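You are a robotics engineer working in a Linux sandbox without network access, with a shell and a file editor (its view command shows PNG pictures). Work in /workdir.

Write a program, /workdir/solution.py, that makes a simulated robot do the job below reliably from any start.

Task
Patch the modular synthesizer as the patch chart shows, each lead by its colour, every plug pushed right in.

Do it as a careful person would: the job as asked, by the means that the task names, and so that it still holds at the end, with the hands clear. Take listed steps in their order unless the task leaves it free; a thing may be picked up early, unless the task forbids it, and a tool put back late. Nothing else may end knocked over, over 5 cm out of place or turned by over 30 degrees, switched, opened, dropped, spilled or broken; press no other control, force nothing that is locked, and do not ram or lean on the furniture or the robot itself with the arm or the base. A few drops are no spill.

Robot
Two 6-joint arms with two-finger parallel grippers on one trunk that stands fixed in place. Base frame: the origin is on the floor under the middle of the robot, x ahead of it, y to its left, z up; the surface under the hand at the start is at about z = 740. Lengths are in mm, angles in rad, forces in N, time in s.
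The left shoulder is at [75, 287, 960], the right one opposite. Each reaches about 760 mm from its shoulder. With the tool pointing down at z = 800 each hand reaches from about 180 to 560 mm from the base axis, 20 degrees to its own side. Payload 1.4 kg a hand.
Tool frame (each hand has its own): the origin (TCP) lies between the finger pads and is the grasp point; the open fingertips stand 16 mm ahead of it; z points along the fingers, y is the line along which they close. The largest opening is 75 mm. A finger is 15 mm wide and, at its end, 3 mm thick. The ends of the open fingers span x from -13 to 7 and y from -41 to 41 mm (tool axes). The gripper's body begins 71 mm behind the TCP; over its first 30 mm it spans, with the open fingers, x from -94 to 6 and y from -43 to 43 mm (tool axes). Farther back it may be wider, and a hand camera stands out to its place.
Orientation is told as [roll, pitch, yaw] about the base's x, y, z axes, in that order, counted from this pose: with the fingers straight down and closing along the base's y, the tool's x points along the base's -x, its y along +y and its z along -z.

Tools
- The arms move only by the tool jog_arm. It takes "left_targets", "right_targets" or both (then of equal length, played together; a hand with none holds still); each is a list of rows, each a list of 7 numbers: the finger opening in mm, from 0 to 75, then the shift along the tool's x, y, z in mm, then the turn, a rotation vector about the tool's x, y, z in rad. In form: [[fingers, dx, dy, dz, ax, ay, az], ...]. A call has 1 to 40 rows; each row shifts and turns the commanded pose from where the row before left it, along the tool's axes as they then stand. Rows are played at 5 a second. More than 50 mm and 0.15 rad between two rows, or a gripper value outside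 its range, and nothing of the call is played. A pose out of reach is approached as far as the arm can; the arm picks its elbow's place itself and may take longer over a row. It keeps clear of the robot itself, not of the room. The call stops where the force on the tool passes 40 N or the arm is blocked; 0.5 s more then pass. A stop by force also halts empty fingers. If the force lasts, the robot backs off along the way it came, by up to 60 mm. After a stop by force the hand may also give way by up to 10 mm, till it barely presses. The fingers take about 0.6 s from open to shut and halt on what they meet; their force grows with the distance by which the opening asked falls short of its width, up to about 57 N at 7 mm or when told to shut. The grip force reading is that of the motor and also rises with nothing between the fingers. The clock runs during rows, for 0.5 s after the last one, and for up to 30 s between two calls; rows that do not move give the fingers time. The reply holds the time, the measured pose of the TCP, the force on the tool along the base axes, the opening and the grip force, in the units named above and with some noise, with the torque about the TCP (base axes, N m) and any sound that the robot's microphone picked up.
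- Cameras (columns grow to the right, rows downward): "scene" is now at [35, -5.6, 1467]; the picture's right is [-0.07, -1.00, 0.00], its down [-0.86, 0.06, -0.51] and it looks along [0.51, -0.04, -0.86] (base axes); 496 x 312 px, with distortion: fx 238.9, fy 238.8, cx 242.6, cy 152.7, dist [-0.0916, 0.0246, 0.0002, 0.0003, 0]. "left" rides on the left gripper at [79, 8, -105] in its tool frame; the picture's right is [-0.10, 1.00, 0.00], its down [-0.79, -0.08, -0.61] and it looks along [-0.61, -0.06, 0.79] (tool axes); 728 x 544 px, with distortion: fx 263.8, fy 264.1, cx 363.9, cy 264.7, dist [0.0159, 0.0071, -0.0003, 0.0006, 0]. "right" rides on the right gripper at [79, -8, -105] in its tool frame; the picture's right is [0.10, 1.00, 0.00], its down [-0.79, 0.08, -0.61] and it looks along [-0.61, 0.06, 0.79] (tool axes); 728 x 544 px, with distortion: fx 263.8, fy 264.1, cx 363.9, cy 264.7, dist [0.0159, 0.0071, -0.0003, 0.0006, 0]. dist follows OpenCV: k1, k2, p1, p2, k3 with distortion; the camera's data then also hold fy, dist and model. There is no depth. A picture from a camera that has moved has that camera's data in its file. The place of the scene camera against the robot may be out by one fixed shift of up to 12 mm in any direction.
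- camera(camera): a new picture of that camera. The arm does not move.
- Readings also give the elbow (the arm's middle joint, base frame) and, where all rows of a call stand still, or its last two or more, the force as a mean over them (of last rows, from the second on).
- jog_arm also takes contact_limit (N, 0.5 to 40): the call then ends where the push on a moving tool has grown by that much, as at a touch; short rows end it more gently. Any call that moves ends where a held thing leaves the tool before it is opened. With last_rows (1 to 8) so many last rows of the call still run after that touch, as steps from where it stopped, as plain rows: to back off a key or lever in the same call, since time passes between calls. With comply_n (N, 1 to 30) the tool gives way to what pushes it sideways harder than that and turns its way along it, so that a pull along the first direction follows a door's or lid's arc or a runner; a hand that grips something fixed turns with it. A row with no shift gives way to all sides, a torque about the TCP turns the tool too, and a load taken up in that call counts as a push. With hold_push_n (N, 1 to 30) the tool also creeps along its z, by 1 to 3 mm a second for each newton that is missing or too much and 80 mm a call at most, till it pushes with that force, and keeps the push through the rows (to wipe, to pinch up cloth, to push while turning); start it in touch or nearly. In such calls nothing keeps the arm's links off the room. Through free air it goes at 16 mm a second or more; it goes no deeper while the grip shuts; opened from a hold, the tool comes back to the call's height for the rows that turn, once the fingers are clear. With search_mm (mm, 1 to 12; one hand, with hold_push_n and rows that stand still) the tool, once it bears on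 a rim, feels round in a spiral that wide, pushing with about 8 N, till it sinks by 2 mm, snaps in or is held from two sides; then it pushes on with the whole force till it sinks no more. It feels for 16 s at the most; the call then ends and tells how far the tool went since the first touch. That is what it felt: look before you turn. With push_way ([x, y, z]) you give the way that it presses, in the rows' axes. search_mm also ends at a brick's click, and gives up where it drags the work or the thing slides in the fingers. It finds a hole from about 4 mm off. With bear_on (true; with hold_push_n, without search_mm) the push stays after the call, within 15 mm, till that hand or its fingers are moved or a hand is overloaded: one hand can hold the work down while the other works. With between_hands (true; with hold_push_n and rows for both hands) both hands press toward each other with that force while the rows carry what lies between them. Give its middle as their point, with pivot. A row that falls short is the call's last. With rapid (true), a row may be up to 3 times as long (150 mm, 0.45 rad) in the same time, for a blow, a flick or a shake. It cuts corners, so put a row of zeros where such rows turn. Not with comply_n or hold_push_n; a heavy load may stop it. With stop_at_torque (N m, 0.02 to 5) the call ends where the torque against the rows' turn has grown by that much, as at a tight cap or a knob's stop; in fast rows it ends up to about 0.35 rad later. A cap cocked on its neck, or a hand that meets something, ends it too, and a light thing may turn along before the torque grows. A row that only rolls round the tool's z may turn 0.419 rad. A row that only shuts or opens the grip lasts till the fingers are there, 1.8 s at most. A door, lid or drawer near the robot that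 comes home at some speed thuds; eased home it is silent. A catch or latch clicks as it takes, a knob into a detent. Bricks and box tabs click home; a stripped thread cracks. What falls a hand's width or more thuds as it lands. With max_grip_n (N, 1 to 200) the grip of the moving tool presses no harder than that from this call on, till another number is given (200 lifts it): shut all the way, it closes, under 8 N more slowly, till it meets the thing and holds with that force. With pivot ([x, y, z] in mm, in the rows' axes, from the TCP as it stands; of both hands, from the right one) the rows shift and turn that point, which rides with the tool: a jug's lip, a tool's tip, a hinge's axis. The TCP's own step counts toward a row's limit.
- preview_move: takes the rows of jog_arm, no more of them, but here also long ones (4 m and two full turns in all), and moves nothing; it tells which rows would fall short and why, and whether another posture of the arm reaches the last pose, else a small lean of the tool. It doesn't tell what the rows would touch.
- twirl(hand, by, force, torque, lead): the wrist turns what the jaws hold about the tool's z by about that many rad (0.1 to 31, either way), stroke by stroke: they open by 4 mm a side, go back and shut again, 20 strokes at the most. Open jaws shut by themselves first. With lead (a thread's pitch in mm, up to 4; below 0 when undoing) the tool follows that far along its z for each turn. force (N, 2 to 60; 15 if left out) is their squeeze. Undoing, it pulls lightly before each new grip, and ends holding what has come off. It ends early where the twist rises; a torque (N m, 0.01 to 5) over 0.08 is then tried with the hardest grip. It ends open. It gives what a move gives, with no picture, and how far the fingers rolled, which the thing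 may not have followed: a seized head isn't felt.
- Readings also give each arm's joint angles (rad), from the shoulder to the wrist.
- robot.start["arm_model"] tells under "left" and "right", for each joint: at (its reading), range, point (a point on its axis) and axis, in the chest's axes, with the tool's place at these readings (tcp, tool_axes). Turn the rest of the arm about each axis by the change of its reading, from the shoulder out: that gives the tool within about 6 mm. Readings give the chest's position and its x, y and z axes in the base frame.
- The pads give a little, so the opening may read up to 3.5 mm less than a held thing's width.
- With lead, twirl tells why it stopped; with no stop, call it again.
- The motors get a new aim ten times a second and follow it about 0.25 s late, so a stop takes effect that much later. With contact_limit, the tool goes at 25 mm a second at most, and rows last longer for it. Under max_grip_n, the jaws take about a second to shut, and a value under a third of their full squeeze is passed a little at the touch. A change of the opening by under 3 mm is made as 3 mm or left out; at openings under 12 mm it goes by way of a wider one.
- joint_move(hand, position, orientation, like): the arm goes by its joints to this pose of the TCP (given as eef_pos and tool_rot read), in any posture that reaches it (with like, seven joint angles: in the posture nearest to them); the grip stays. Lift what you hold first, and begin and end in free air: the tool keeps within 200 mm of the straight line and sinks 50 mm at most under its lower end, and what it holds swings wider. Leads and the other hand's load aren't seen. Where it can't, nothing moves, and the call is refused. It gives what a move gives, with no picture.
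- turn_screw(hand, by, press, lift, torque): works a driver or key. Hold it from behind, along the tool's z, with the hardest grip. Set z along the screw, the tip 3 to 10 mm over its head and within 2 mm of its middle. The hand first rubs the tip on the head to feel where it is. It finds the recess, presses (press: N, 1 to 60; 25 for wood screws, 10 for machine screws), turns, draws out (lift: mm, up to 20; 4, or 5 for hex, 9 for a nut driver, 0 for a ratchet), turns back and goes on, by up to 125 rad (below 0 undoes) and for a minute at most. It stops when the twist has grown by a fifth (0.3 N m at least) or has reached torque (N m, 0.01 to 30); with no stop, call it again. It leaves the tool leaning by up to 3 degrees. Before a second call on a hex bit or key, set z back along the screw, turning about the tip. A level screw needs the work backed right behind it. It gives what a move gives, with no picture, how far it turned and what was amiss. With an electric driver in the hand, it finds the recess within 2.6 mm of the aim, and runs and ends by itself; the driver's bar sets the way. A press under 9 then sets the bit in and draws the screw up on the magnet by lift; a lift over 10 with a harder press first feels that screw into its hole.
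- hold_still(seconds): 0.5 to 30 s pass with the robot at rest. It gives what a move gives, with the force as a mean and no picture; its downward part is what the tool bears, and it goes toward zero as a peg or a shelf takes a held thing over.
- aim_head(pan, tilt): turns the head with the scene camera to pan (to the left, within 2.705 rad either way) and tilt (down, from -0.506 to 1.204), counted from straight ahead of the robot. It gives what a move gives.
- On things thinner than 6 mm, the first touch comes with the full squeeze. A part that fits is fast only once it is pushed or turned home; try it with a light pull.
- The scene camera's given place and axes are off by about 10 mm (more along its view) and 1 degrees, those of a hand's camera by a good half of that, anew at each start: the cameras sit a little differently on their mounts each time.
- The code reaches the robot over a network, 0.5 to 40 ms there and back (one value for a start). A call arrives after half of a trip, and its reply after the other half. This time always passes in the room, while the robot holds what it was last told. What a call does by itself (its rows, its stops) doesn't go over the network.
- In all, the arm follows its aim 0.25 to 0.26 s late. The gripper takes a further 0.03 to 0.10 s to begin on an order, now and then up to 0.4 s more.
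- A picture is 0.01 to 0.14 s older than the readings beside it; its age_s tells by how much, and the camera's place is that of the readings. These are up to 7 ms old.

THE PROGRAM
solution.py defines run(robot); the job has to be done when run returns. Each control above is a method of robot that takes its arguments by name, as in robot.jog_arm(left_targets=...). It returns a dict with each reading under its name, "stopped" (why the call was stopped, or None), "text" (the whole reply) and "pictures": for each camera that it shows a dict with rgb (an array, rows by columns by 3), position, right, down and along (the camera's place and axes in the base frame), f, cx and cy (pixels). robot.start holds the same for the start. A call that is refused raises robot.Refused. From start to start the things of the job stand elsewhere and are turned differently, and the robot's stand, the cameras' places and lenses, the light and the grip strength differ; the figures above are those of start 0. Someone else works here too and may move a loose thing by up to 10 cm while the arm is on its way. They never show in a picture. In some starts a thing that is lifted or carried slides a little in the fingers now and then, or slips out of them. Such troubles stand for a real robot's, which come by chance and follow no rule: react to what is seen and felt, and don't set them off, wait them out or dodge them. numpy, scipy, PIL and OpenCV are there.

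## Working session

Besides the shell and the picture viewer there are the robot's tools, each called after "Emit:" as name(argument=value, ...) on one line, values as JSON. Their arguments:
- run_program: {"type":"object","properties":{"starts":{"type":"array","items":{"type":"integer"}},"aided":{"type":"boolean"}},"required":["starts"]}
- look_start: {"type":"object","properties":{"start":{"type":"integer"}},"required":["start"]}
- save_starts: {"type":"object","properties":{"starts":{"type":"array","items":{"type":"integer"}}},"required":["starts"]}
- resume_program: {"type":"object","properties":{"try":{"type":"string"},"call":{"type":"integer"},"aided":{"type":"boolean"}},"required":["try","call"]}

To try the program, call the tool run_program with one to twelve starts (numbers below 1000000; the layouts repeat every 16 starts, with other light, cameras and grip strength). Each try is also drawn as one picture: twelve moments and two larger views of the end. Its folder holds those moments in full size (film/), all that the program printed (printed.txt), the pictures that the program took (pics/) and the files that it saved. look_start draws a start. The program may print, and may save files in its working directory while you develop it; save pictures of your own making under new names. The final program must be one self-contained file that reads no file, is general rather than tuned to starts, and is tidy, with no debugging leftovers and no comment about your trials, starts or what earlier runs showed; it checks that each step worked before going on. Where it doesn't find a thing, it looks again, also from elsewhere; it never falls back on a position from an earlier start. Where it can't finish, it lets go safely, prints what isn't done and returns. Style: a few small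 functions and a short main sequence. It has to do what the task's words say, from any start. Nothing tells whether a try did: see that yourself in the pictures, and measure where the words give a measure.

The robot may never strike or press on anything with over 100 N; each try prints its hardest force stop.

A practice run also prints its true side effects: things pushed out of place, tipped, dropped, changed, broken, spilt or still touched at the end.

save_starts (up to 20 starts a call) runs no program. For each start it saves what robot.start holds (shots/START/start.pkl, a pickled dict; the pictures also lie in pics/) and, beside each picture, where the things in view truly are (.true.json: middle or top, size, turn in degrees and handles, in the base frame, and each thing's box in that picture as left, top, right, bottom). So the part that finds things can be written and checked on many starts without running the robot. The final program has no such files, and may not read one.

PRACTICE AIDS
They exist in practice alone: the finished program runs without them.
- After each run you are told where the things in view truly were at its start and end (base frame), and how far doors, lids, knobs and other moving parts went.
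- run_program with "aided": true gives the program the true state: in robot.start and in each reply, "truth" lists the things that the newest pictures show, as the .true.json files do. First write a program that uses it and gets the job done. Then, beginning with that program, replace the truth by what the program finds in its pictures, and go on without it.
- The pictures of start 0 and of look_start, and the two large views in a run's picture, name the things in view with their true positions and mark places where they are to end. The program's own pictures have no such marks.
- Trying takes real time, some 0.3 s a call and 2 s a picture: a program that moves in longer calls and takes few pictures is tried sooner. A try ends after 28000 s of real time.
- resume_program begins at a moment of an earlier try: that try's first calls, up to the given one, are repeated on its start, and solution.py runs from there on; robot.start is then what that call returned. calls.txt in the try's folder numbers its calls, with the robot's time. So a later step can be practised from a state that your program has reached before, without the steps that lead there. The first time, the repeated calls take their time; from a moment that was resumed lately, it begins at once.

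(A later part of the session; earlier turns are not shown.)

Emit:
run_program(starts=[14,30,46,11,27,25,3,13], aided=true)

```text
start 14: the program ran to its end; ended at 2418 s after 776 calls; force stops 0; side effects: none; picture: runs/044_start14/film.png
truly, at the start (base frame, mm): red patch lead middle [565.0, 161.0, 743.0]; red plug middle [609.0, 74.0, 745.0], turned -165.0 degrees; red plug middle [568.0, 64.0, 745.0], turned -167.0 degrees; yellow patch lead middle [351.0, 203.0, 747.0]; yellow plug middle [255.0, 221.0, 745.0], turned 64.0 degrees; yellow plug middle [273.0, 259.0, 746.0], turned 64.0 degrees; blue patch lead middle [586.0, 431.0, 743.0]; blue plug middle [671.0, 385.0, 745.0], turned -131.0 degrees; blue plug middle [644.0, 353.0, 745.0], turned -131.0 degrees; green patch lead middle [326.0, 420.0, 743.0]; green plug middle [232.0, 441.0, 745.0], turned 62.0 degrees; green plug middle [248.0, 479.0, 745.0], turned 66.0 degrees; pink patch lead middle [342.0, 224.0, 743.0]; pink plug middle [407.0, 151.0, 745.0], turned -150.0 degrees; pink plug middle [371.0, 130.0, 745.0], turned -150.0 degrees; modular synthesizer middle [487.0, 326.0, 770.0], turned -40.0 degrees
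truly, at the end (base frame, mm): red patch lead middle [353.0, 374.0, 835.0]; red plug middle [312.0, 387.0, 801.0], turned -99.0 degrees; red plug middle [415.0, 359.0, 802.0], turned 163.0 degrees; yellow patch lead middle [409.0, 371.0, 855.0]; yellow plug middle [480.0, 312.0, 801.0], turned -172.0 degrees; blue patch lead middle [488.0, 316.0, 875.0]; blue plug middle [409.0, 316.0, 801.0], turned 140.0 degrees; blue plug middle [544.0, 264.0, 801.0], turned 103.0 degrees; green patch lead middle [589.0, 232.0, 829.0]; green plug middle [571.0, 198.0, 801.0], turned 104.0 degrees; green plug middle [538.0, 222.0, 801.0], turned 32.0 degrees; pink patch lead middle [557.0, 234.0, 822.0]; pink plug middle [474.0, 269.0, 801.0], turned 90.0 degrees; pink plug middle [609.0, 217.0, 801.0], turned 29.0 degrees; full reel middle [191.0, 572.0, 746.0], turned -45.0 degrees; modular synthesizer middle [481.0, 313.0, 770.0], turned -36.0 degrees
The red lead is plugged in.
The yellow lead is plugged in.
The blue lead is plugged in.
The pink lead is plugged in.
The green lead is plugged in.
real s 2437 cpu 166

start 30: the program ran to its end; ended at 2170 s after 734 calls; force stops 0; side effects: none; picture: runs/044_start30/film.png
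truly, at the start (base frame, mm): red patch lead middle [565.0, 161.0, 743.0]; red plug middle [609.0, 74.0, 745.0], turned -165.0 degrees; red plug middle [568.0, 64.0, 745.0], turned -167.0 degrees; yellow patch lead middle [351.0, 203.0, 747.0]; yellow plug middle [255.0, 221.0, 745.0], turned 64.0 degrees; yellow plug middle [273.0, 259.0, 746.0], turned 64.0 degrees; blue patch lead middle [586.0, 431.0, 743.0]; blue plug middle [671.0, 385.0, 745.0], turned -131.0 degrees; blue plug middle [644.0, 353.0, 745.0], turned -131.0 degrees; green patch lead middle [326.0, 420.0, 743.0]; green plug middle [232.0, 441.0, 745.0], turned 62.0 degrees; green plug middle [249.0, 479.0, 745.0], turned 66.0 degrees; pink patch lead middle [342.0, 223.0, 743.0]; pink plug middle [407.0, 151.0, 745.0], turned -150.0 degrees; pink plug middle [371.0, 130.0, 745.0], turned -150.0 degrees; modular synthesizer middle [487.0, 326.0, 770.0], turned -40.0 degrees
truly, at the end (base frame, mm): red patch lead middle [356.0, 427.0, 830.0]; red plug middle [316.0, 395.0, 801.0], turned -92.0 degrees; red plug middle [419.0, 364.0, 801.0], turned 147.0 degrees; yellow patch lead middle [409.0, 374.0, 846.0]; yellow plug middle [482.0, 316.0, 801.0], turned 94.0 degrees; yellow plug middle [348.0, 370.0, 801.0], turned -124.0 degrees; blue patch lead middle [488.0, 319.0, 878.0]; blue plug middle [412.0, 322.0, 801.0], turned 143.0 degrees; blue plug middle [546.0, 267.0, 801.0], turned 104.0 degrees; green patch lead middle [608.0, 225.0, 850.0]; green plug middle [571.0, 200.0, 801.0], turned 20.0 degrees; green plug middle [539.0, 225.0, 801.0], turned 107.0 degrees; pink patch lead middle [558.0, 236.0, 824.0]; pink plug middle [475.0, 273.0, 801.0], turned 92.0 degrees; pink plug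 middle [610.0, 219.0, 801.0], turned 23.0 degrees; full reel middle [191.0, 572.0, 746.0], turned -45.0 degrees
The red lead is plugged in.
The yellow lead is plugged in.
The blue lead is plugged in.
The pink lead is plugged in.
The green lead is plugged in.
real s 2257 cpu 141

start 46: the program ran to its end; ended at 5475 s after 2865 calls; force stops 0; side effects: none; picture: runs/044_start46/film.png
truly, at the start (base frame, mm): red patch lead middle [565.0, 161.0, 743.0]; red plug middle [609.0, 74.0, 745.0], turned -165.0 degrees; red plug middle [568.0, 64.0, 745.0], turned -167.0 degrees; yellow patch lead middle [351.0, 203.0, 747.0]; yellow plug middle [255.0, 221.0, 745.0], turned 64.0 degrees; yellow plug middle [273.0, 259.0, 746.0], turned 64.0 degrees; blue patch lead middle [586.0, 431.0, 743.0]; blue plug middle [671.0, 385.0, 745.0], turned -131.0 degrees; blue plug middle [644.0, 353.0, 745.0], turned -131.0 degrees; green patch lead middle [326.0, 420.0, 743.0]; green plug middle [232.0, 441.0, 745.0], turned 62.0 degrees; green plug middle [249.0, 479.0, 745.0], turned 66.0 degrees; pink patch lead middle [342.0, 223.0, 743.0]; pink plug middle [407.0, 151.0, 745.0], turned -150.0 degrees; pink plug middle [371.0, 130.0, 745.0], turned -150.0 degrees; reel nut middle [117.0, 484.0, 748.0], turned -45.0 degrees
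truly, at the end (base frame, mm): red patch lead middle [452.0, 192.0, 755.0]; red plug middle [384.0, 130.0, 746.0], turned -19.0 degrees; red plug middle [377.0, 240.0, 748.0], turned -54.0 degrees; yellow patch lead middle [424.0, 369.0, 861.0]; yellow plug middle [481.0, 313.0, 801.0], turned 103.0 degrees; yellow plug middle [346.0, 365.0, 801.0], turned -135.0 degrees; blue patch lead middle [488.0, 319.0, 874.0]; blue plug middle [410.0, 318.0, 801.0], turned 145.0 degrees; blue plug middle [545.0, 265.0, 801.0], turned 110.0 degrees; green patch lead middle [533.0, 187.0, 814.0]; green plug middle [571.0, 199.0, 801.0], turned 157.0 degrees; green plug middle [539.0, 223.0, 801.0], turned 97.0 degrees; pink patch lead middle [554.0, 235.0, 826.0]; pink plug middle [474.0, 270.0, 801.0], turned 91.0 degrees; pink plug middle [610.0, 218.0, 801.0], turned 40.0 degrees; modular synthesizer middle [482.0, 314.0, 770.0], turned -36.0 degrees
The red lead is NOT plugged in as the chart shows.
The yellow lead is plugged in.
The blue lead is plugged in.
The pink lead is plugged in.
The green lead is plugged in.
real s 4606 cpu 797

start 11: the program ran to its end; ended at 1658 s after 538 calls; force stops 0; side effects: none; picture: runs/044_start11/film.png
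truly, at the start (base frame, mm): red patch lead middle [376.0, -249.0, 744.0]; red plug middle [454.0, -313.0, 745.0], turned -138.0 degrees; red plug middle [418.0, -331.0, 745.0], turned -140.0 degrees; yellow patch lead middle [312.0, 139.0, 743.0]; yellow plug middle [325.0, 235.0, 745.0], turned -20.0 degrees; yellow plug middle [364.0, 221.0, 745.0], turned -20.0 degrees; blue patch lead middle [636.0, -151.0, 743.0]; blue plug middle [676.0, -240.0, 745.0], turned -168.0 degrees; blue plug middle [635.0, -249.0, 745.0], turned -168.0 degrees; green patch lead middle [412.0, -14.0, 743.0]; green plug middle [364.0, 70.0, 745.0], turned 17.0 degrees; green plug middle [404.0, 83.0, 745.0], turned 17.0 degrees; pink patch lead middle [343.0, -195.0, 744.0]; pink plug middle [321.0, -289.0, 745.0], turned 158.0 degrees; pink plug middle [290.0, -275.0, 745.0], turned 159.0 degrees; roller cap middle [310.0, 296.0, 746.0], turned -90.0 degrees
truly, at the end (base frame, mm): red patch lead middle [543.0, 75.0, 827.0]; red plug middle [493.0, 139.0, 801.0], turned 82.0 degrees; red plug middle [524.0, 36.0, 801.0], turned -7.0 degrees; yellow patch lead middle [489.0, 29.0, 882.0]; yellow plug middle [490.0, 99.0, 801.0], turned 66.0 degrees; yellow plug middle [519.0, -43.0, 801.0], turned 176.0 degrees; blue patch lead middle [515.0, -58.0, 831.0]; blue plug middle [485.0, 19.0, 801.0], turned 53.0 degrees; blue plug middle [514.0, -123.0, 801.0], turned -12.0 degrees; green patch lead middle [499.0, -125.0, 831.0]; green plug middle [475.0, -141.0, 801.0], turned 169.0 degrees; green plug middle [472.0, -180.0, 801.0], turned 73.0 degrees; pink patch lead middle [532.0, -126.0, 873.0]; pink plug middle [508.0, -203.0, 801.0], turned 78.0 degrees; pink plug middle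 [480.0, -61.0, 801.0], turned 111.0 degrees; speed knob middle [308.0, 465.0, 748.0], turned -40.0 degrees
The red lead is plugged in.
The yellow lead is plugged in.
The blue lead is plugged in.
The pink lead is plugged in.
The green lead is plugged in.
real s 1652 cpu 118

start 27: the program ran to its end; ended at 1632 s after 552 calls; force stops 1, the hardest at 40 N; side effects: none; picture: runs/044_start27/film.png
truly, at the start (base frame, mm): red patch lead middle [375.0, -249.0, 744.0]; red plug middle [454.0, -313.0, 745.0], turned -138.0 degrees; red plug middle [418.0, -331.0, 745.0], turned -140.0 degrees; yellow patch lead middle [312.0, 139.0, 743.0]; yellow plug middle [325.0, 235.0, 745.0], turned -20.0 degrees; yellow plug middle [364.0, 221.0, 745.0], turned -20.0 degrees; blue patch lead middle [636.0, -151.0, 743.0]; blue plug middle [676.0, -240.0, 745.0], turned -168.0 degrees; blue plug middle [634.0, -249.0, 745.0], turned -168.0 degrees; green patch lead middle [412.0, -15.0, 743.0]; green plug middle [364.0, 70.0, 745.0], turned 17.0 degrees; green plug middle [404.0, 83.0, 745.0], turned 17.0 degrees; pink patch lead middle [343.0, -195.0, 744.0]; pink plug middle [321.0, -289.0, 745.0], turned 158.0 degrees; pink plug middle [290.0, -275.0, 745.0], turned 159.0 degrees; roller cap middle [310.0, 296.0, 746.0], turned -90.0 degrees
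truly, at the end (base frame, mm): red patch lead middle [543.0, 76.0, 835.0]; red plug middle [493.0, 139.0, 801.0], turned 73.0 degrees; red plug middle [524.0, 36.0, 801.0], turned 1.0 degrees; yellow patch lead middle [508.0, 15.0, 838.0]; yellow plug middle [490.0, 99.0, 801.0], turned 73.0 degrees; yellow plug middle [519.0, -44.0, 801.0], turned 116.0 degrees; blue patch lead middle [516.0, -60.0, 830.0]; blue plug middle [485.0, 19.0, 801.0], turned 56.0 degrees; blue plug middle [514.0, -123.0, 801.0], turned -18.0 degrees; green patch lead middle [480.0, -135.0, 826.0]; green plug middle [475.0, -141.0, 801.0], turned 150.0 degrees; green plug middle [472.0, -181.0, 801.0], turned 97.0 degrees; pink patch lead middle [495.0, -147.0, 830.0]; pink plug middle [480.0, -61.0, 801.0], turned 30.0 degrees; pink plug middle [508.0, -203.0, 801.0], turned 52.0 degrees; speed knob middle [308.0, 465.0, 748.0], turned -40.0 degrees
The red lead is plugged in.
The yellow lead is plugged in.
The blue lead is plugged in.
The pink lead is plugged in.
The green lead is plugged in.
real s 1780 cpu 109

start 25: the program ran to its end; ended at 1839 s after 626 calls; force stops 0; side effects: none; picture: runs/044_start25/film.png
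truly, at the start (base frame, mm): red patch lead middle [389.0, -62.0, 744.0]; red plug middle [431.0, -151.0, 745.0], turned -164.0 degrees; red plug middle [399.0, -156.0, 746.0], turned -163.0 degrees; yellow patch lead middle [350.0, 179.0, 743.0]; yellow plug middle [288.0, 253.0, 745.0], turned 27.0 degrees; yellow plug middle [326.0, 273.0, 745.0], turned 27.0 degrees; blue patch lead middle [695.0, 89.0, 743.0]; blue plug middle [692.0, -8.0, 745.0], turned 166.0 degrees; green patch lead middle [424.0, 190.0, 743.0]; green plug middle [400.0, 284.0, 745.0], turned 2.0 degrees; green plug middle [442.0, 286.0, 745.0], turned 2.0 degrees; pink patch lead middle [388.0, -143.0, 743.0]; pink plug middle [407.0, -239.0, 745.0], turned 179.0 degrees; pink plug middle [365.0, -238.0, 745.0], turned -180.0 degrees; roller cap middle [310.0, 396.0, 746.0], turned -90.0 degrees; reel nut middle [375.0, 410.0, 748.0], turned -90.0 degrees
truly, at the end (base frame, mm): red patch lead middle [555.0, 185.0, 881.0]; red plug middle [537.0, 135.0, 801.0], turned 10.0 degrees; red plug middle [511.0, 239.0, 801.0], turned 131.0 degrees; yellow patch lead middle [544.0, 135.0, 879.0]; yellow plug middle [527.0, 55.0, 801.0], turned 67.0 degrees; yellow plug middle [506.0, 199.0, 801.0], turned 179.0 degrees; blue patch lead middle [502.0, 40.0, 828.0]; blue plug middle [497.0, 119.0, 801.0], turned 47.0 degrees; blue plug middle [517.0, -24.0, 801.0], turned 25.0 degrees; green patch lead middle [514.0, -62.0, 842.0]; green plug middle [477.0, -39.0, 801.0], turned 160.0 degrees; green plug middle [472.0, -79.0, 801.0], turned 103.0 degrees; pink patch lead middle [475.0, -30.0, 832.0]; pink plug middle [487.0, 40.0, 801.0], turned 73.0 degrees; pink plug middle [507.0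, -103.0, 801.0], turned 121.0 degrees; roller cap middle [310.0, 500.0, 746.0], turned -90.0 degrees
The red lead is plugged in.
The yellow lead is plugged in.
The blue lead is plugged in.
The pink lead is plugged in.
The green lead is plugged in.
real s 1872 cpu 128

start 3: the program ran to its end; ended at 1561 s after 508 calls; force stops 1, the hardest at 40 N; side effects: none; picture: runs/044_start3/film.png
truly, at the start (base frame, mm): red patch lead middle [471.0, -162.0, 743.0]; red plug middle [468.0, -257.0, 746.0], turned 167.0 degrees; red plug middle [434.0, -250.0, 745.0], turned 171.0 degrees; yellow patch lead middle [260.0, 160.0, 742.0]; yellow plug middle [288.0, 253.0, 745.0], turned -29.0 degrees; yellow plug middle [325.0, 232.0, 745.0], turned -29.0 degrees; blue patch lead middle [513.0, -146.0, 743.0]; blue plug middle [560.0, -230.0, 745.0], turned -163.0 degrees; blue plug middle [523.0, -242.0, 745.0], turned -164.0 degrees; green patch lead middle [419.0, 107.0, 743.0]; green plug middle [373.0, 192.0, 745.0], turned 16.0 degrees; green plug middle [413.0, 204.0, 745.0], turned 16.0 degrees; pink patch lead middle [331.0, -151.0, 743.0]; pink plug middle [329.0, -248.0, 745.0], turned 167.0 degrees; pink plug middle [288.0, -238.0, 745.0], turned 167.0 degrees; modular synthesizer middle [525.0, 36.0, 771.0], turned -88.0 degrees
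truly, at the end (base frame, mm): red patch lead middle [541.0, 194.0, 857.0]; red plug middle [512.0, 121.0, 801.0], turned 115.0 degrees; red plug middle [479.0, 223.0, 801.0], turned 128.0 degrees; yellow patch lead middle [510.0, 113.0, 885.0]; yellow plug middle [509.0, 42.0, 801.0], turned 75.0 degrees; yellow plug middle [477.0, 183.0, 801.0], turned 81.0 degrees; blue patch lead middle [521.0, 15.0, 842.0]; blue plug middle [474.0, 103.0, 801.0], turned 137.0 degrees; blue plug middle [505.0, -38.0, 801.0], turned 9.0 degrees; green patch lead middle [497.0, -64.0, 852.0]; green plug middle [467.0, -57.0, 802.0], turned 170.0 degrees; green plug middle [464.0, -97.0, 801.0], turned 160.0 degrees; pink patch lead middle [528.0, -38.0, 864.0]; pink plug middle [501.0, -118.0, 801.0], turned 116.0 degrees; pink plug middle [470.0, 23.0, 801.0], turned 108.0 degrees; speed knob middle [308.0, 515.0, 748.0], turned -40.0 degrees
The red lead is plugged in.
The yellow lead is plugged in.
The blue lead is plugged in.
The pink lead is plugged in.
The green lead is plugged in.
real s 1534 cpu 105

start 13: the program ran to its end; ended at 1340 s after 446 calls; force stops 0; side effects: none; picture: runs/044_start13/film.png
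truly, at the start (base frame, mm): red patch lead middle [342.0, -51.0, 743.0]; red plug middle [414.0, -117.0, 745.0], turned -145.0 degrees; red plug middle [379.0, -141.0, 745.0], turned -145.0 degrees; yellow patch lead middle [393.0, 199.0, 743.0]; yellow plug middle [351.0, 287.0, 745.0], turned 13.0 degrees; yellow plug middle [392.0, 296.0, 745.0], turned 13.0 degrees; blue patch lead middle [674.0, 16.0, 743.0]; blue plug middle [695.0, -79.0, 745.0], turned -180.0 degrees; blue plug middle [653.0, -79.0, 745.0], turned -180.0 degrees; green patch lead middle [436.0, 23.0, 743.0]; green plug middle [374.0, 98.0, 745.0], turned 27.0 degrees; green plug middle [411.0, 117.0, 745.0], turned 27.0 degrees; pink patch lead middle [417.0, -200.0, 743.0]; pink plug middle [406.0, -297.0, 745.0], turned 162.0 degrees; pink plug middle [366.0, -283.0, 745.0], turned 162.0 degrees; modular synthesizer middle [525.0, -30.0, 770.0], turned -92.0 degrees
truly, at the end (base frame, mm): red patch lead middle [491.0, 92.0, 826.0]; red plug middle [492.0, 152.0, 801.0], turned 90.0 degrees; red plug middle [526.0, 50.0, 801.0], turned 119.0 degrees; yellow patch lead middle [510.0, 28.0, 841.0]; yellow plug middle [490.0, 112.0, 801.0], turned 71.0 degrees; yellow plug middle [524.0, -30.0, 801.0], turned 113.0 degrees; blue patch lead middle [500.0, -36.0, 831.0]; blue plug middle [488.0, 32.0, 801.0], turned 57.0 degrees; blue plug middle [521.0, -110.0, 801.0], turned 75.0 degrees; green patch lead middle [515.0, -140.0, 856.0]; green plug middle [482.0, -128.0, 802.0], turned 146.0 degrees; green plug middle [481.0, -168.0, 801.0], turned 155.0 degrees; pink patch lead middle [510.0, -117.0, 831.0]; pink plug middle [485.0, -48.0, 801.0], turned 67.0 degrees; pink plug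 middle [518.0, -190.0, 801.0], turned 7.0 degrees; speed knob middle [308.0, 515.0, 748.0], turned -40.0 degrees
The red lead is plugged in.
The yellow lead is plugged in.
The blue lead is plugged in.
The pink lead is plugged in.
The green lead is plugged in.
real s 1479 cpu 94
```

```bash
cd /workdir && cp solution.py dev/sol_044.py; python3 dev/s.py 044 | cut -c1-260 | awk '/^044/{n=0} {n++} n<16'
```

```text
044_start11 
 0 red: a- a- R(75,0,-12) c76 g <57H> h87/75 o2 L c88 g <72I> sw h- h- h- h28/88 o8 R+ c85 g <103I> t6 ! p15 st <121II> t6 p4 ! p12 st g p1 st 
 158 yellow: a- L c91 g <181H> h78/69 o10 R+ c78 g <196I> t6 t4 ! p13 st <224II> t3 ! p14 st 
 241 blue: R(105,12,-12) c66 g <259H> h- h-7/58 h77/73 o3 L c79 g <283I> sw h82/66 o6 R c87 g <306I> t4 ! p14 st <323II> t5 ! p15 st 
 341 pink: R c75 g <359H> h86/77 o3 L+ c88 g <374I> t4 ! p14 st <390II> t5 ! p13 st 
 409 green: L(90,0,0) c79 g <427H> h- h29/85 h79/78 o2 R c86 g <452I> sw h87/75 o3 L c88 g <473I> t4 ! p14 st <491II> t6 t5 ! p14 st 
 522 inspect st st st st st8:0.7/0.4 st st st11:-0.4/0.5 st st st 
 538 end 1658s 10
044_start13 
 0 red: R c89 g <44H> h86/79 o1 L c88 g <59I> t4 ! p14 st <76II> t4 ! p15 st 
 92 yellow: L c89 g <109H> h87/88 o1 R c88 g <126I> t4 ! p16 st <142II> t4 ! p15 st 
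 159 blue: R(125,12,-12) c60 g <178H> h68/78 o4 L c83 g <191I> sw h80/81 o2 R c89 g <213I> t4 ! p14 st <231II> t5 ! p15 st 
 250 pink: R(90,0,0) c68 g <268H> h86/83 o1 L c88 g <283I> sw h77/60 h53/80 o2 R c91 g <306I> t5 ! p14 st <325II> t5 ! p14 st 
 341 green: L(90,0,0) c81 g <358H> h63/67 o7 R c91 g <371I> sw h- h28/85 o6 L c73 g <395I> t4 ! p14 st <411II> t5 p8 ! p14 st 
 430 inspect st st st st st8:2.2/0.3 st st7:1.6/0.5 st11:-1.4/0.5 st st st 
 446 end 1340s 10
044_start14 
 0 red: L(90,6,-24) c66 g <45H> h83/87 o2 R+ c87 g <58I> sw h57/65 h47/77 h59/74 h56/68 o9 L c87 g <90I> t3 ! p14 st <106II> t6 STOP:blocked@124 ! p12 st 
 128 red: g !pop pull hs5 t6 hs5 t5 ! p14 st 
 170 yellow: L c87 g <189H> h62/82 h82/58 o6 R+ c69 g <206I> sw h- h23/58 o14>11 h78/78 o2 L c86 g <234I> t3 ! p14 st <251II> t4 STOP:blocked@268 ! p13 st 
 272 yellow: g pull !pop pull t6 p2 t5 ! p19 st 
 317 blue: L(75,0,-12) c82 
 325 blue: L(70,0,-12) c80 g <341H> h80/73 o3 R c78 g <356I> sw h- SLID h29/77 o8 L c69 g <378I> t4 ! p14 st <396II> t5 ! p15 st 
 414 blue: g pull !pop pull hs24 t3 ! p13 st 
 448 pink: R(95,6,0) c68 g <470H> h76/58 h55/81 o2 L c73 g <487I> sw h78/76 o2 R c91 g <507I> t3 ! p15 st <523II> t4 ! p14 st 
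 538 pink: g pull pull !pop pull t4 ! p14 st 
 569 green: f- f- L(110,0,0) c60 g <590H> SLID h- h- h- h- h79/79 o181>7 h79/80 o9 R+ c83 g <631I> sw STOP:arm@646 h- h4/69 o11 L STOP:arm@654 STOP:arm@662 h- h0/62 h69/76 o66>14 h83/81 o12d8 L+ c79 g <690I> t4 STOP:blocked@708 ! p13 st <712II> t3 ! p15 st 
 728 inspect st st st1:-1.4/0.4 st st8:1.3/0.7 st st st st st12:2.0/0.6 st 
 742 green: g p1 st 
 760 inspect st st st1:0.6/0.4 st st8:1.5/0.7 st st st st st12:1.4/0.7 st 
 776 end 2418s 10
044_start25 
 0 red: a- R c89 g <51H> h62/62 h32/83 o6 L c87 g <68I> sw h83/79 o3 R c92 g <87I> t5 ! p14 st <105II> t6 t6 t4 ! p15 st 
 146 yellow: L c85 g <165H> h82/87 o2 R+ c90 g <179I> sw h68/74 o5 L c80 g <200I> t4 ! p14 st <218II> t3 ! p14 st g p0 st 
 252 blue: s83 SLID slid[-47.,-27.3,-7.5] s22 SLID slid[-71.3,-41.2,-11.,] R(130,18,0) c62 g <313H> h- h61/81 o5 L c78 g <330I> sw FLIP h- h38/70 o6 R c86 g <352I> t6 t6 ! p14 st <383II> t4 ! p14 st SLID slid[-43.9,-23.7,-3.6] 
 418 pink: f- R c82 g <437H> h80/78 o2 L c85 g <451I> t6 ! p14 st7:0.6/0.5 <469II> t3 ! p14 st 
 485 green: L(90,0,0) c84 g <503H> h89/83 o1 R c92 g <517I> sw h77/59 h55/78 o2 L c80 g <540I> t5 ! p14 st <559II> t5 ! p15 st 
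 577 inspect st st st st st8:2.2/0.4 st st7:2.7/0.5 st11:0.4/0.5 st st10:-0.3/0.5 st 
 593 pink: g p0 st 
 610 inspect st st st st st8:1.8/0.4 st st7:0.4/0.5 st11:0.4/0.5 st st10:0.6/0.5 st 
 626 end 1839s 10
044_start27 
 0 red: R(80,0,-12) c70 g <47H> h85/76 o2 L c87 g <62I> sw h- h- h- h30/88 o5 R+ c85 g <93I> t6 ! p15 st <113II> t5 p9 STOP:force@132 ! p12 g p1 st 
 155 yellow: f- f- L c91 g <177H> h76/73 o3 R c83 g <191I> t6 ! p15 st <211II> t4 ! p14 st 
 229 blue: R(105,12,-12) c62 g <248H> h63/68 o5 L c69 g <263I> sw h64/60 h47/88 o5 R c87 g <289I> t5 ! p14 st <306II> t5 ! p14 st 
 324 pink: R(90,0,0) c68 g <342H> h81/72 o3 L c88 g <355I> sw h84/73 o4 R c91 g <375I> t6 t6 t4 ! p14 st <414II> t5 ! p14 st 
 433 green: L(90,0,0) c79 g <451H> h70/68 o4 R c87 g <466I> sw h86/79 o2 L c87 g <489I> t6 ! p15 st <508II> t2 p1 t5 p12 ! p16 st 
 536 inspect st st st st st st st st st st st 
 552 end 1632s 10
044_start3 
 0 red: R(90,0,0) c69 g <46H> SLID h71/60 h52/90 o6 L c91 g <63I> sw h- h66/80 o8 R c90 g <85I> t3 p10 p10 STOP:force@103 p10 ! p11 st <108II> t4 ! p15 st g p1 st 
 139 yellow: f- L c85 g <160H> h75/74 o5 R+ c82 g <177I> t5 ! p14 st <195II> t5 ! p14 st 
 214 blue: f- f- R(95,0,0) c67 g <236H> SLID h86/89 o4 L+ c90 g <250I> sw h72/52 h38/80 o6 R c82 g <273I> t6 t6 ! p14 st4:-1.2/0.8 <301II> t2 ! p14 st g p0 st 
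 333 pink: R c75 g <351H> h82/85 o2 L+ c89 g <365I> t5 ! p15 st <383II> t4 ! p14 st 
 401 green: L(90,0,0) c79 g <418H> h62/73 o7 R c89 g <431I> sw h- h41/60 o9 L+ c74 g <453I> t5 ! p15 st <471II> t6 p6 ! p14 st 
 492 inspect st st st st st8:1.5/0.8 st st st st st st 
 508 end 1561s 10
044_start30 
 0 red: L(90,6,-12) c66 g <46H> h94/91 o2 R c93 g <59I> sw STOP:arm@74 h66/53 h46/83 o10 L c88 g <89I> t5 ! p14 st <108II> t5 ! p15 st 
 127 red: g !pop pull hs5 t6 hs5 t6 ! p14 st 
 166 yellow: L c88 g <183H> h88/87 o2 R+ c87 g <199I> sw STOP:arm@214 h- h14/53 o12 L STOP:arm@222 STOP:arm@230 h- h18/52 o12 L c83 g <243I> t4 ! p14 st <261II> t4 STOP:blocked@276 ! p14 st 
 280 yellow: g pull pull !pop pull t5 ! p14 st 
 311 blue: L(75,0,-12) c76 
 319 blue: L(70,0,-12) c79 g <337H> h85/79 o2 R c87 g <352I> sw STOP:arm@367 h71/60 h60/80 o8 L c81 g <378I> t5 ! p14 st <398II> t4 ! p16 st 
 415 blue: g pull pull !pop pull t5 ! p14 st 
 447 pink: R(95,6,0) c73 g <467H> h88/83 o2 L c77 g <483I> sw h87/81 o1 R c92 g <502I> t3 ! p14 st <518II> t4 ! p16 st 
 533 pink: g pull pull !pop pull t4 ! p14 st 
 565 green: f- f- L(110,0,0) c60 g <586H> SLID h87/69 o4 R c87 g <601I> sw STOP:arm@616 h56/66 STOP:arm@622 h66/67 o12>10 refused:joint_move it found no way there; nothing moved STOP:arm@632 h73/74 o4 L c79 g <643I> t3 ! p14 st <661II> t3 ! p14 st 
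 677 inspect st st st1:-1.5/0.4 st st st4:2.2/0.7 st st st st12:1.3/0.8 st 
 691 blue: g STOP:blocked@711 p-1 st 
 716 inspect st st st1:0.2/0.4 st4:-1.5/0.7 st st st st st14:0.9/0.5 st st 
 733 end 2170s 10
044_start46 
 0 red: SLID SLID 
 89 red: 
 180 red: SLID SLID SLID 
 270 red: SLID 
 360 red: SLID SLID 
 450 red: SLID SLID 
 540 yellow: SLID 
 630 yellow: SLID SLID 
 720 yellow: SLID SLID SLID 
 810 yellow: SLID SLID SLID SLID 
 900 yellow: SLID SLID SLID L c88 g <1007H> SLID h77/83 o3 R+ c81 g <1021I> t4 ! p14 st <1038II> t4 STOP:blocked@1055 ! p13 st 
 1059 yellow: g pull pull !pop pull t5 ! p15 st1:0.7/0.5 
 1091 blue: L(75,0,-12) c76 
 1100 blue: L(70,0,-12) c77 g <1117H> h84/73 o3 R c83 g <1136I> sw SLID h78/66 o11 L c83 h77/73 o10 L c78 g <1166I> t5 ! p13 st <1186II> t5 ! p14 st 
```

View /workdir/runs/044_start46/film.png

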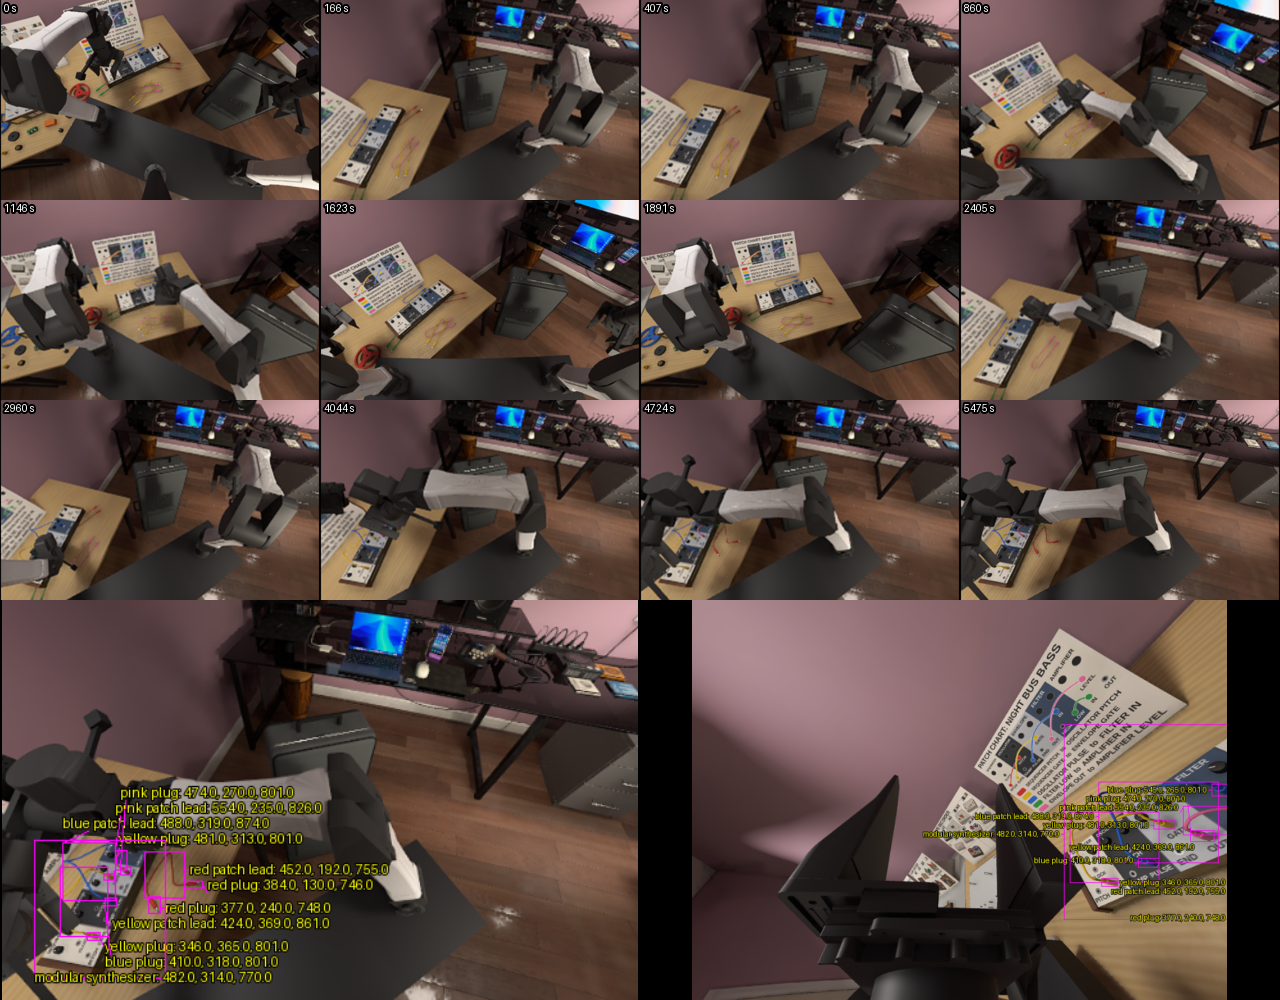

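```bash
cd /workdir && grep 'look#' runs/044_start46/notes.txt | head -60 | cut -c1-200; ls runs/044_start46 | head; wc -l src/*.py
```

```text
[6 13s]   look#0 l (174, 175, 9) [-1.4  1.4  4.6  0.4 15.5  3.9] 5 
[8 16s]   look#1 l (171, 178, 8) [ 0.4  0.5 -0.3  2.5 -0.3  0.3] 2 
[10 19s]   look#2 l (136, 140, 5) [ 0.3  0.1 -0.   0.7  3.3 -1.7] 4 
[12 22s]   look#3 l (184, 190, 8) [-0.7 -0.  -0.5 -0.7 -1.7 -0. ] 7 
[14 26s]   look#4 l (150, 151, 13) [-0.  -0.5  0.3 -1.   0.2 -0.6] 2 
[16 31s]   look#5 l (180, 180, 15) [-0.1  0.4 -0.3  1.3 -0.7 -0.7] 4 
[19 42s]   look#6 r (102, 190, 0) [ -3.5  -8.2   3.  -11.3  11.2 -45.3] 53 UNPLACED
[21 45s]   look#7 r (57, 190, 0) UNPLACED
[23 47s]   look#8 r (83, 179, 0) [ -3.1  -9.4   3.7  -7.    8.7 -45.2] 54 UNPLACED
[25 50s]   look#9 r (66, 155, 0) [ -5.5  -3.6  -1.    7.7  34.4 -28.8] 27 
[27 54s]   look#10 r (124, 135, 9) [  3.5   2.3   3.2  -9.1 -15.   27. ] 81 UNPLACED
[29 61s]   look#11 r (188, 188, 9) [  1.7   5.3   2.6  -2.1 -22.8  13.7] 84 UNPLACED
[36 79s]   look#12 l (179, 179, 9) [-1.4  1.5  4.6 -7.3 19.5  3.7] 6 
[38 81s]   look#13 l (170, 178, 8) [ 0.5  0.3 -0.3  2.1 -0.6  0.5] 2 
[40 84s]   look#14 l (136, 141, 5) [ 0.   0.1  0.  -0.3  2.8 -1.6] 2 
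[42 87s]   look#15 l (184, 190, 8) [-0.6 -0.  -0.5 -0.9 -1.7  0.2] 6 
[44 91s]   look#16 l (151, 151, 13) [-0.  -0.5  0.5 -1.2  0.4 -0.3] 4 
[46 96s]   look#17 l (181, 182, 15) [-0.1  0.4 -0.4  1.2 -0.6 -0.8] 5 
[49 108s]   look#18 r (104, 190, 0) [ -3.3  -8.1   3.3 -19.2  14.6 -44.2] 55 UNPLACED
[51 110s]   look#19 r (45, 190, 0) UNPLACED
[53 113s]   look#20 r (87, 181, 0) [ -2.9  -8.9   4.  -15.   11.1 -42.9] 52 UNPLACED
[55 116s]   look#21 r (77, 169, 0) [ -3.1  -4.1   5.1  -8.3  11.5 -26.3] 25 
[57 119s]   look#22 r (135, 135, 9) [ 0.8  3.7 -1.3  3.8  7.5 20.2] 33 SLID
[59 126s]   look#23 r (188, 188, 10) [-3.4  6.  -2.8  2.1  9.3 14.7] 135 UNPLACED
[66 145s]   look#24 l (180, 180, 10) [-1.4  1.6  7.1 -6.5  2.7  3.8] 7 
[68 147s]   look#25 l (179, 185, 8) [ 0.4  0.3 -0.2  2.  -0.2  0.1] 1 
[70 150s]   look#26 l (133, 139, 5) [ 0.4 -0.4  0.2  0.6  1.7 -1.6] 3 
[72 153s]   look#27 l (184, 190, 9) [-0.5 -0.1 -0.5 -1.1 -1.7 -0.1] 6 
[74 157s]   look#28 l (149, 151, 11) [ 0.1 -0.4  0.3  0.5 -0.4  0.6] 2 
[76 162s]   look#29 l (180, 180, 15) [-0.2  0.2 -0.5  0.9  0.2  0.4] 3 
[79 173s]   look#30 r (100, 190, 0) [ -3.8  -8.5   5.2  -7.5  -6.2 -46.4] 57 UNPLACED
[81 176s]   look#31 r (57, 190, 0) UNPLACED
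[83 178s]   look#32 r (90, 183, 0) [ -3.5  -9.3   5.8  -1.6  -8.6 -47.5] 56 UNPLACED
[85 181s]   look#33 r (82, 160, 0) [ -3.2   2.    6.6 -10.   -4.4 -10.4] 8 
[87 184s]   look#34 r (120, 121, 9) [-0.7 -1.2 -0.6 16.5  1.   6.2] 9 SLID
[89 191s]   look#35 r (168, 168, 9) [-0.1 -0.2  0.1 -1.1  0.5  1.3] 1 
[96 208s]   look#36 l (176, 176, 9) [-1.5  1.5  4.5  0.4 15.6  3.9] 5 
[98 211s]   look#37 l (165, 174, 8) [ 0.6  0.5 -0.2  2.7 -0.6  0.8] 3 
[100 214s]   look#38 l (133, 139, 5) [ 0.  -0.   0.1 -0.3  2.9 -1.7] 3 
[102 217s]   look#39 l (184, 190, 9) [-0.6 -0.  -0.4 -0.3 -2.1 -0.4] 6 
[104 221s]   look#40 l (151, 151, 12) [-0.1 -0.4  0.3 -0.2  0.8  0.1] 2 
[106 226s]   look#41 l (179, 180, 15) [-0.2  0.4 -0.4  1.3  0.6 -1.1] 4 
[109 237s]   look#42 r (100, 190, 0) [ -3.4  -8.4   3.1 -10.8  11.6 -45.2] 54 UNPLACED
[111 240s]   look#43 r (56, 190, 0) UNPLACED
[113 242s]   look#44 r (85, 179, 0) [ -3.1  -9.4   3.6  -7.    8.7 -45.4] 54 UNPLACED
[115 246s]   look#45 r (126, 162, 3) [ -3.3   1.2   4.    0.9  12.  -10.9] 6 
[117 249s]   look#46 r (115, 116, 9) [-0.1 -0.8 -0.6  1.8  2.5  6.3] 5 
[119 257s]   look#47 r (172, 172, 10) [-0.4  0.4 -0.4 -0.6  1.   2.1] 2 
[126 275s]   look#48 l (179, 179, 9) [-1.4  1.5  4.6 -7.4 19.8  4. ] 6 
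[128 277s]   look#49 l (170, 177, 7) [ 0.4  0.4 -0.4  2.2 -0.8  0.4] 2 
[130 280s]   look#50 l (134, 139, 5) [ 0.2  0.2  0.  -1.   3.  -1.4] 3 
[132 284s]   look#51 l (184, 190, 9) [-0.7 -0.1 -0.7 -0.4 -2.3 -0.2] 10 
[134 288s]   look#52 l (151, 151, 14) [ 0.1 -0.4  0.4  0.2  0.3 -0.1] 3 
[136 294s]   look#53 l (180, 180, 15) [-0.2  0.3 -0.2  0.8  0.5 -1. ] 3 
[139 305s]   look#54 r (100, 190, 0) [ -3.4  -8.2   3.2 -20.1  14.5 -44.4] 56 UNPLACED
[141 308s]   look#55 r (82, 190, 0) [ -2.9  -4.2   3.3 -48.6 -61.5   8.9] 28 
[143 311s]   look#56 r (72, 190, 0) UNPLACED
[145 314s]   look#57 r (53, 144, 0) UNPLACED
[147 319s]   look#58 r (41, 133, 0) UNPLACED
[149 327s]   look#59 r (171, 171, 8) [ -0.7   3.2   0.   49.1  67.4 -19.6] 344 UNPLACED
calls.txt
film
film.png
log.pkl
notes.txt
pics
printed.txt
solution.py
states.pkl
  138 src/a_geom.py
   51 src/b_world.py
  149 src/c_view.py
  152 src/d_plug.py
  234 src/e_arm.py
  151 src/f_bench.py
  521 src/g_moves.py
 1396 total
```

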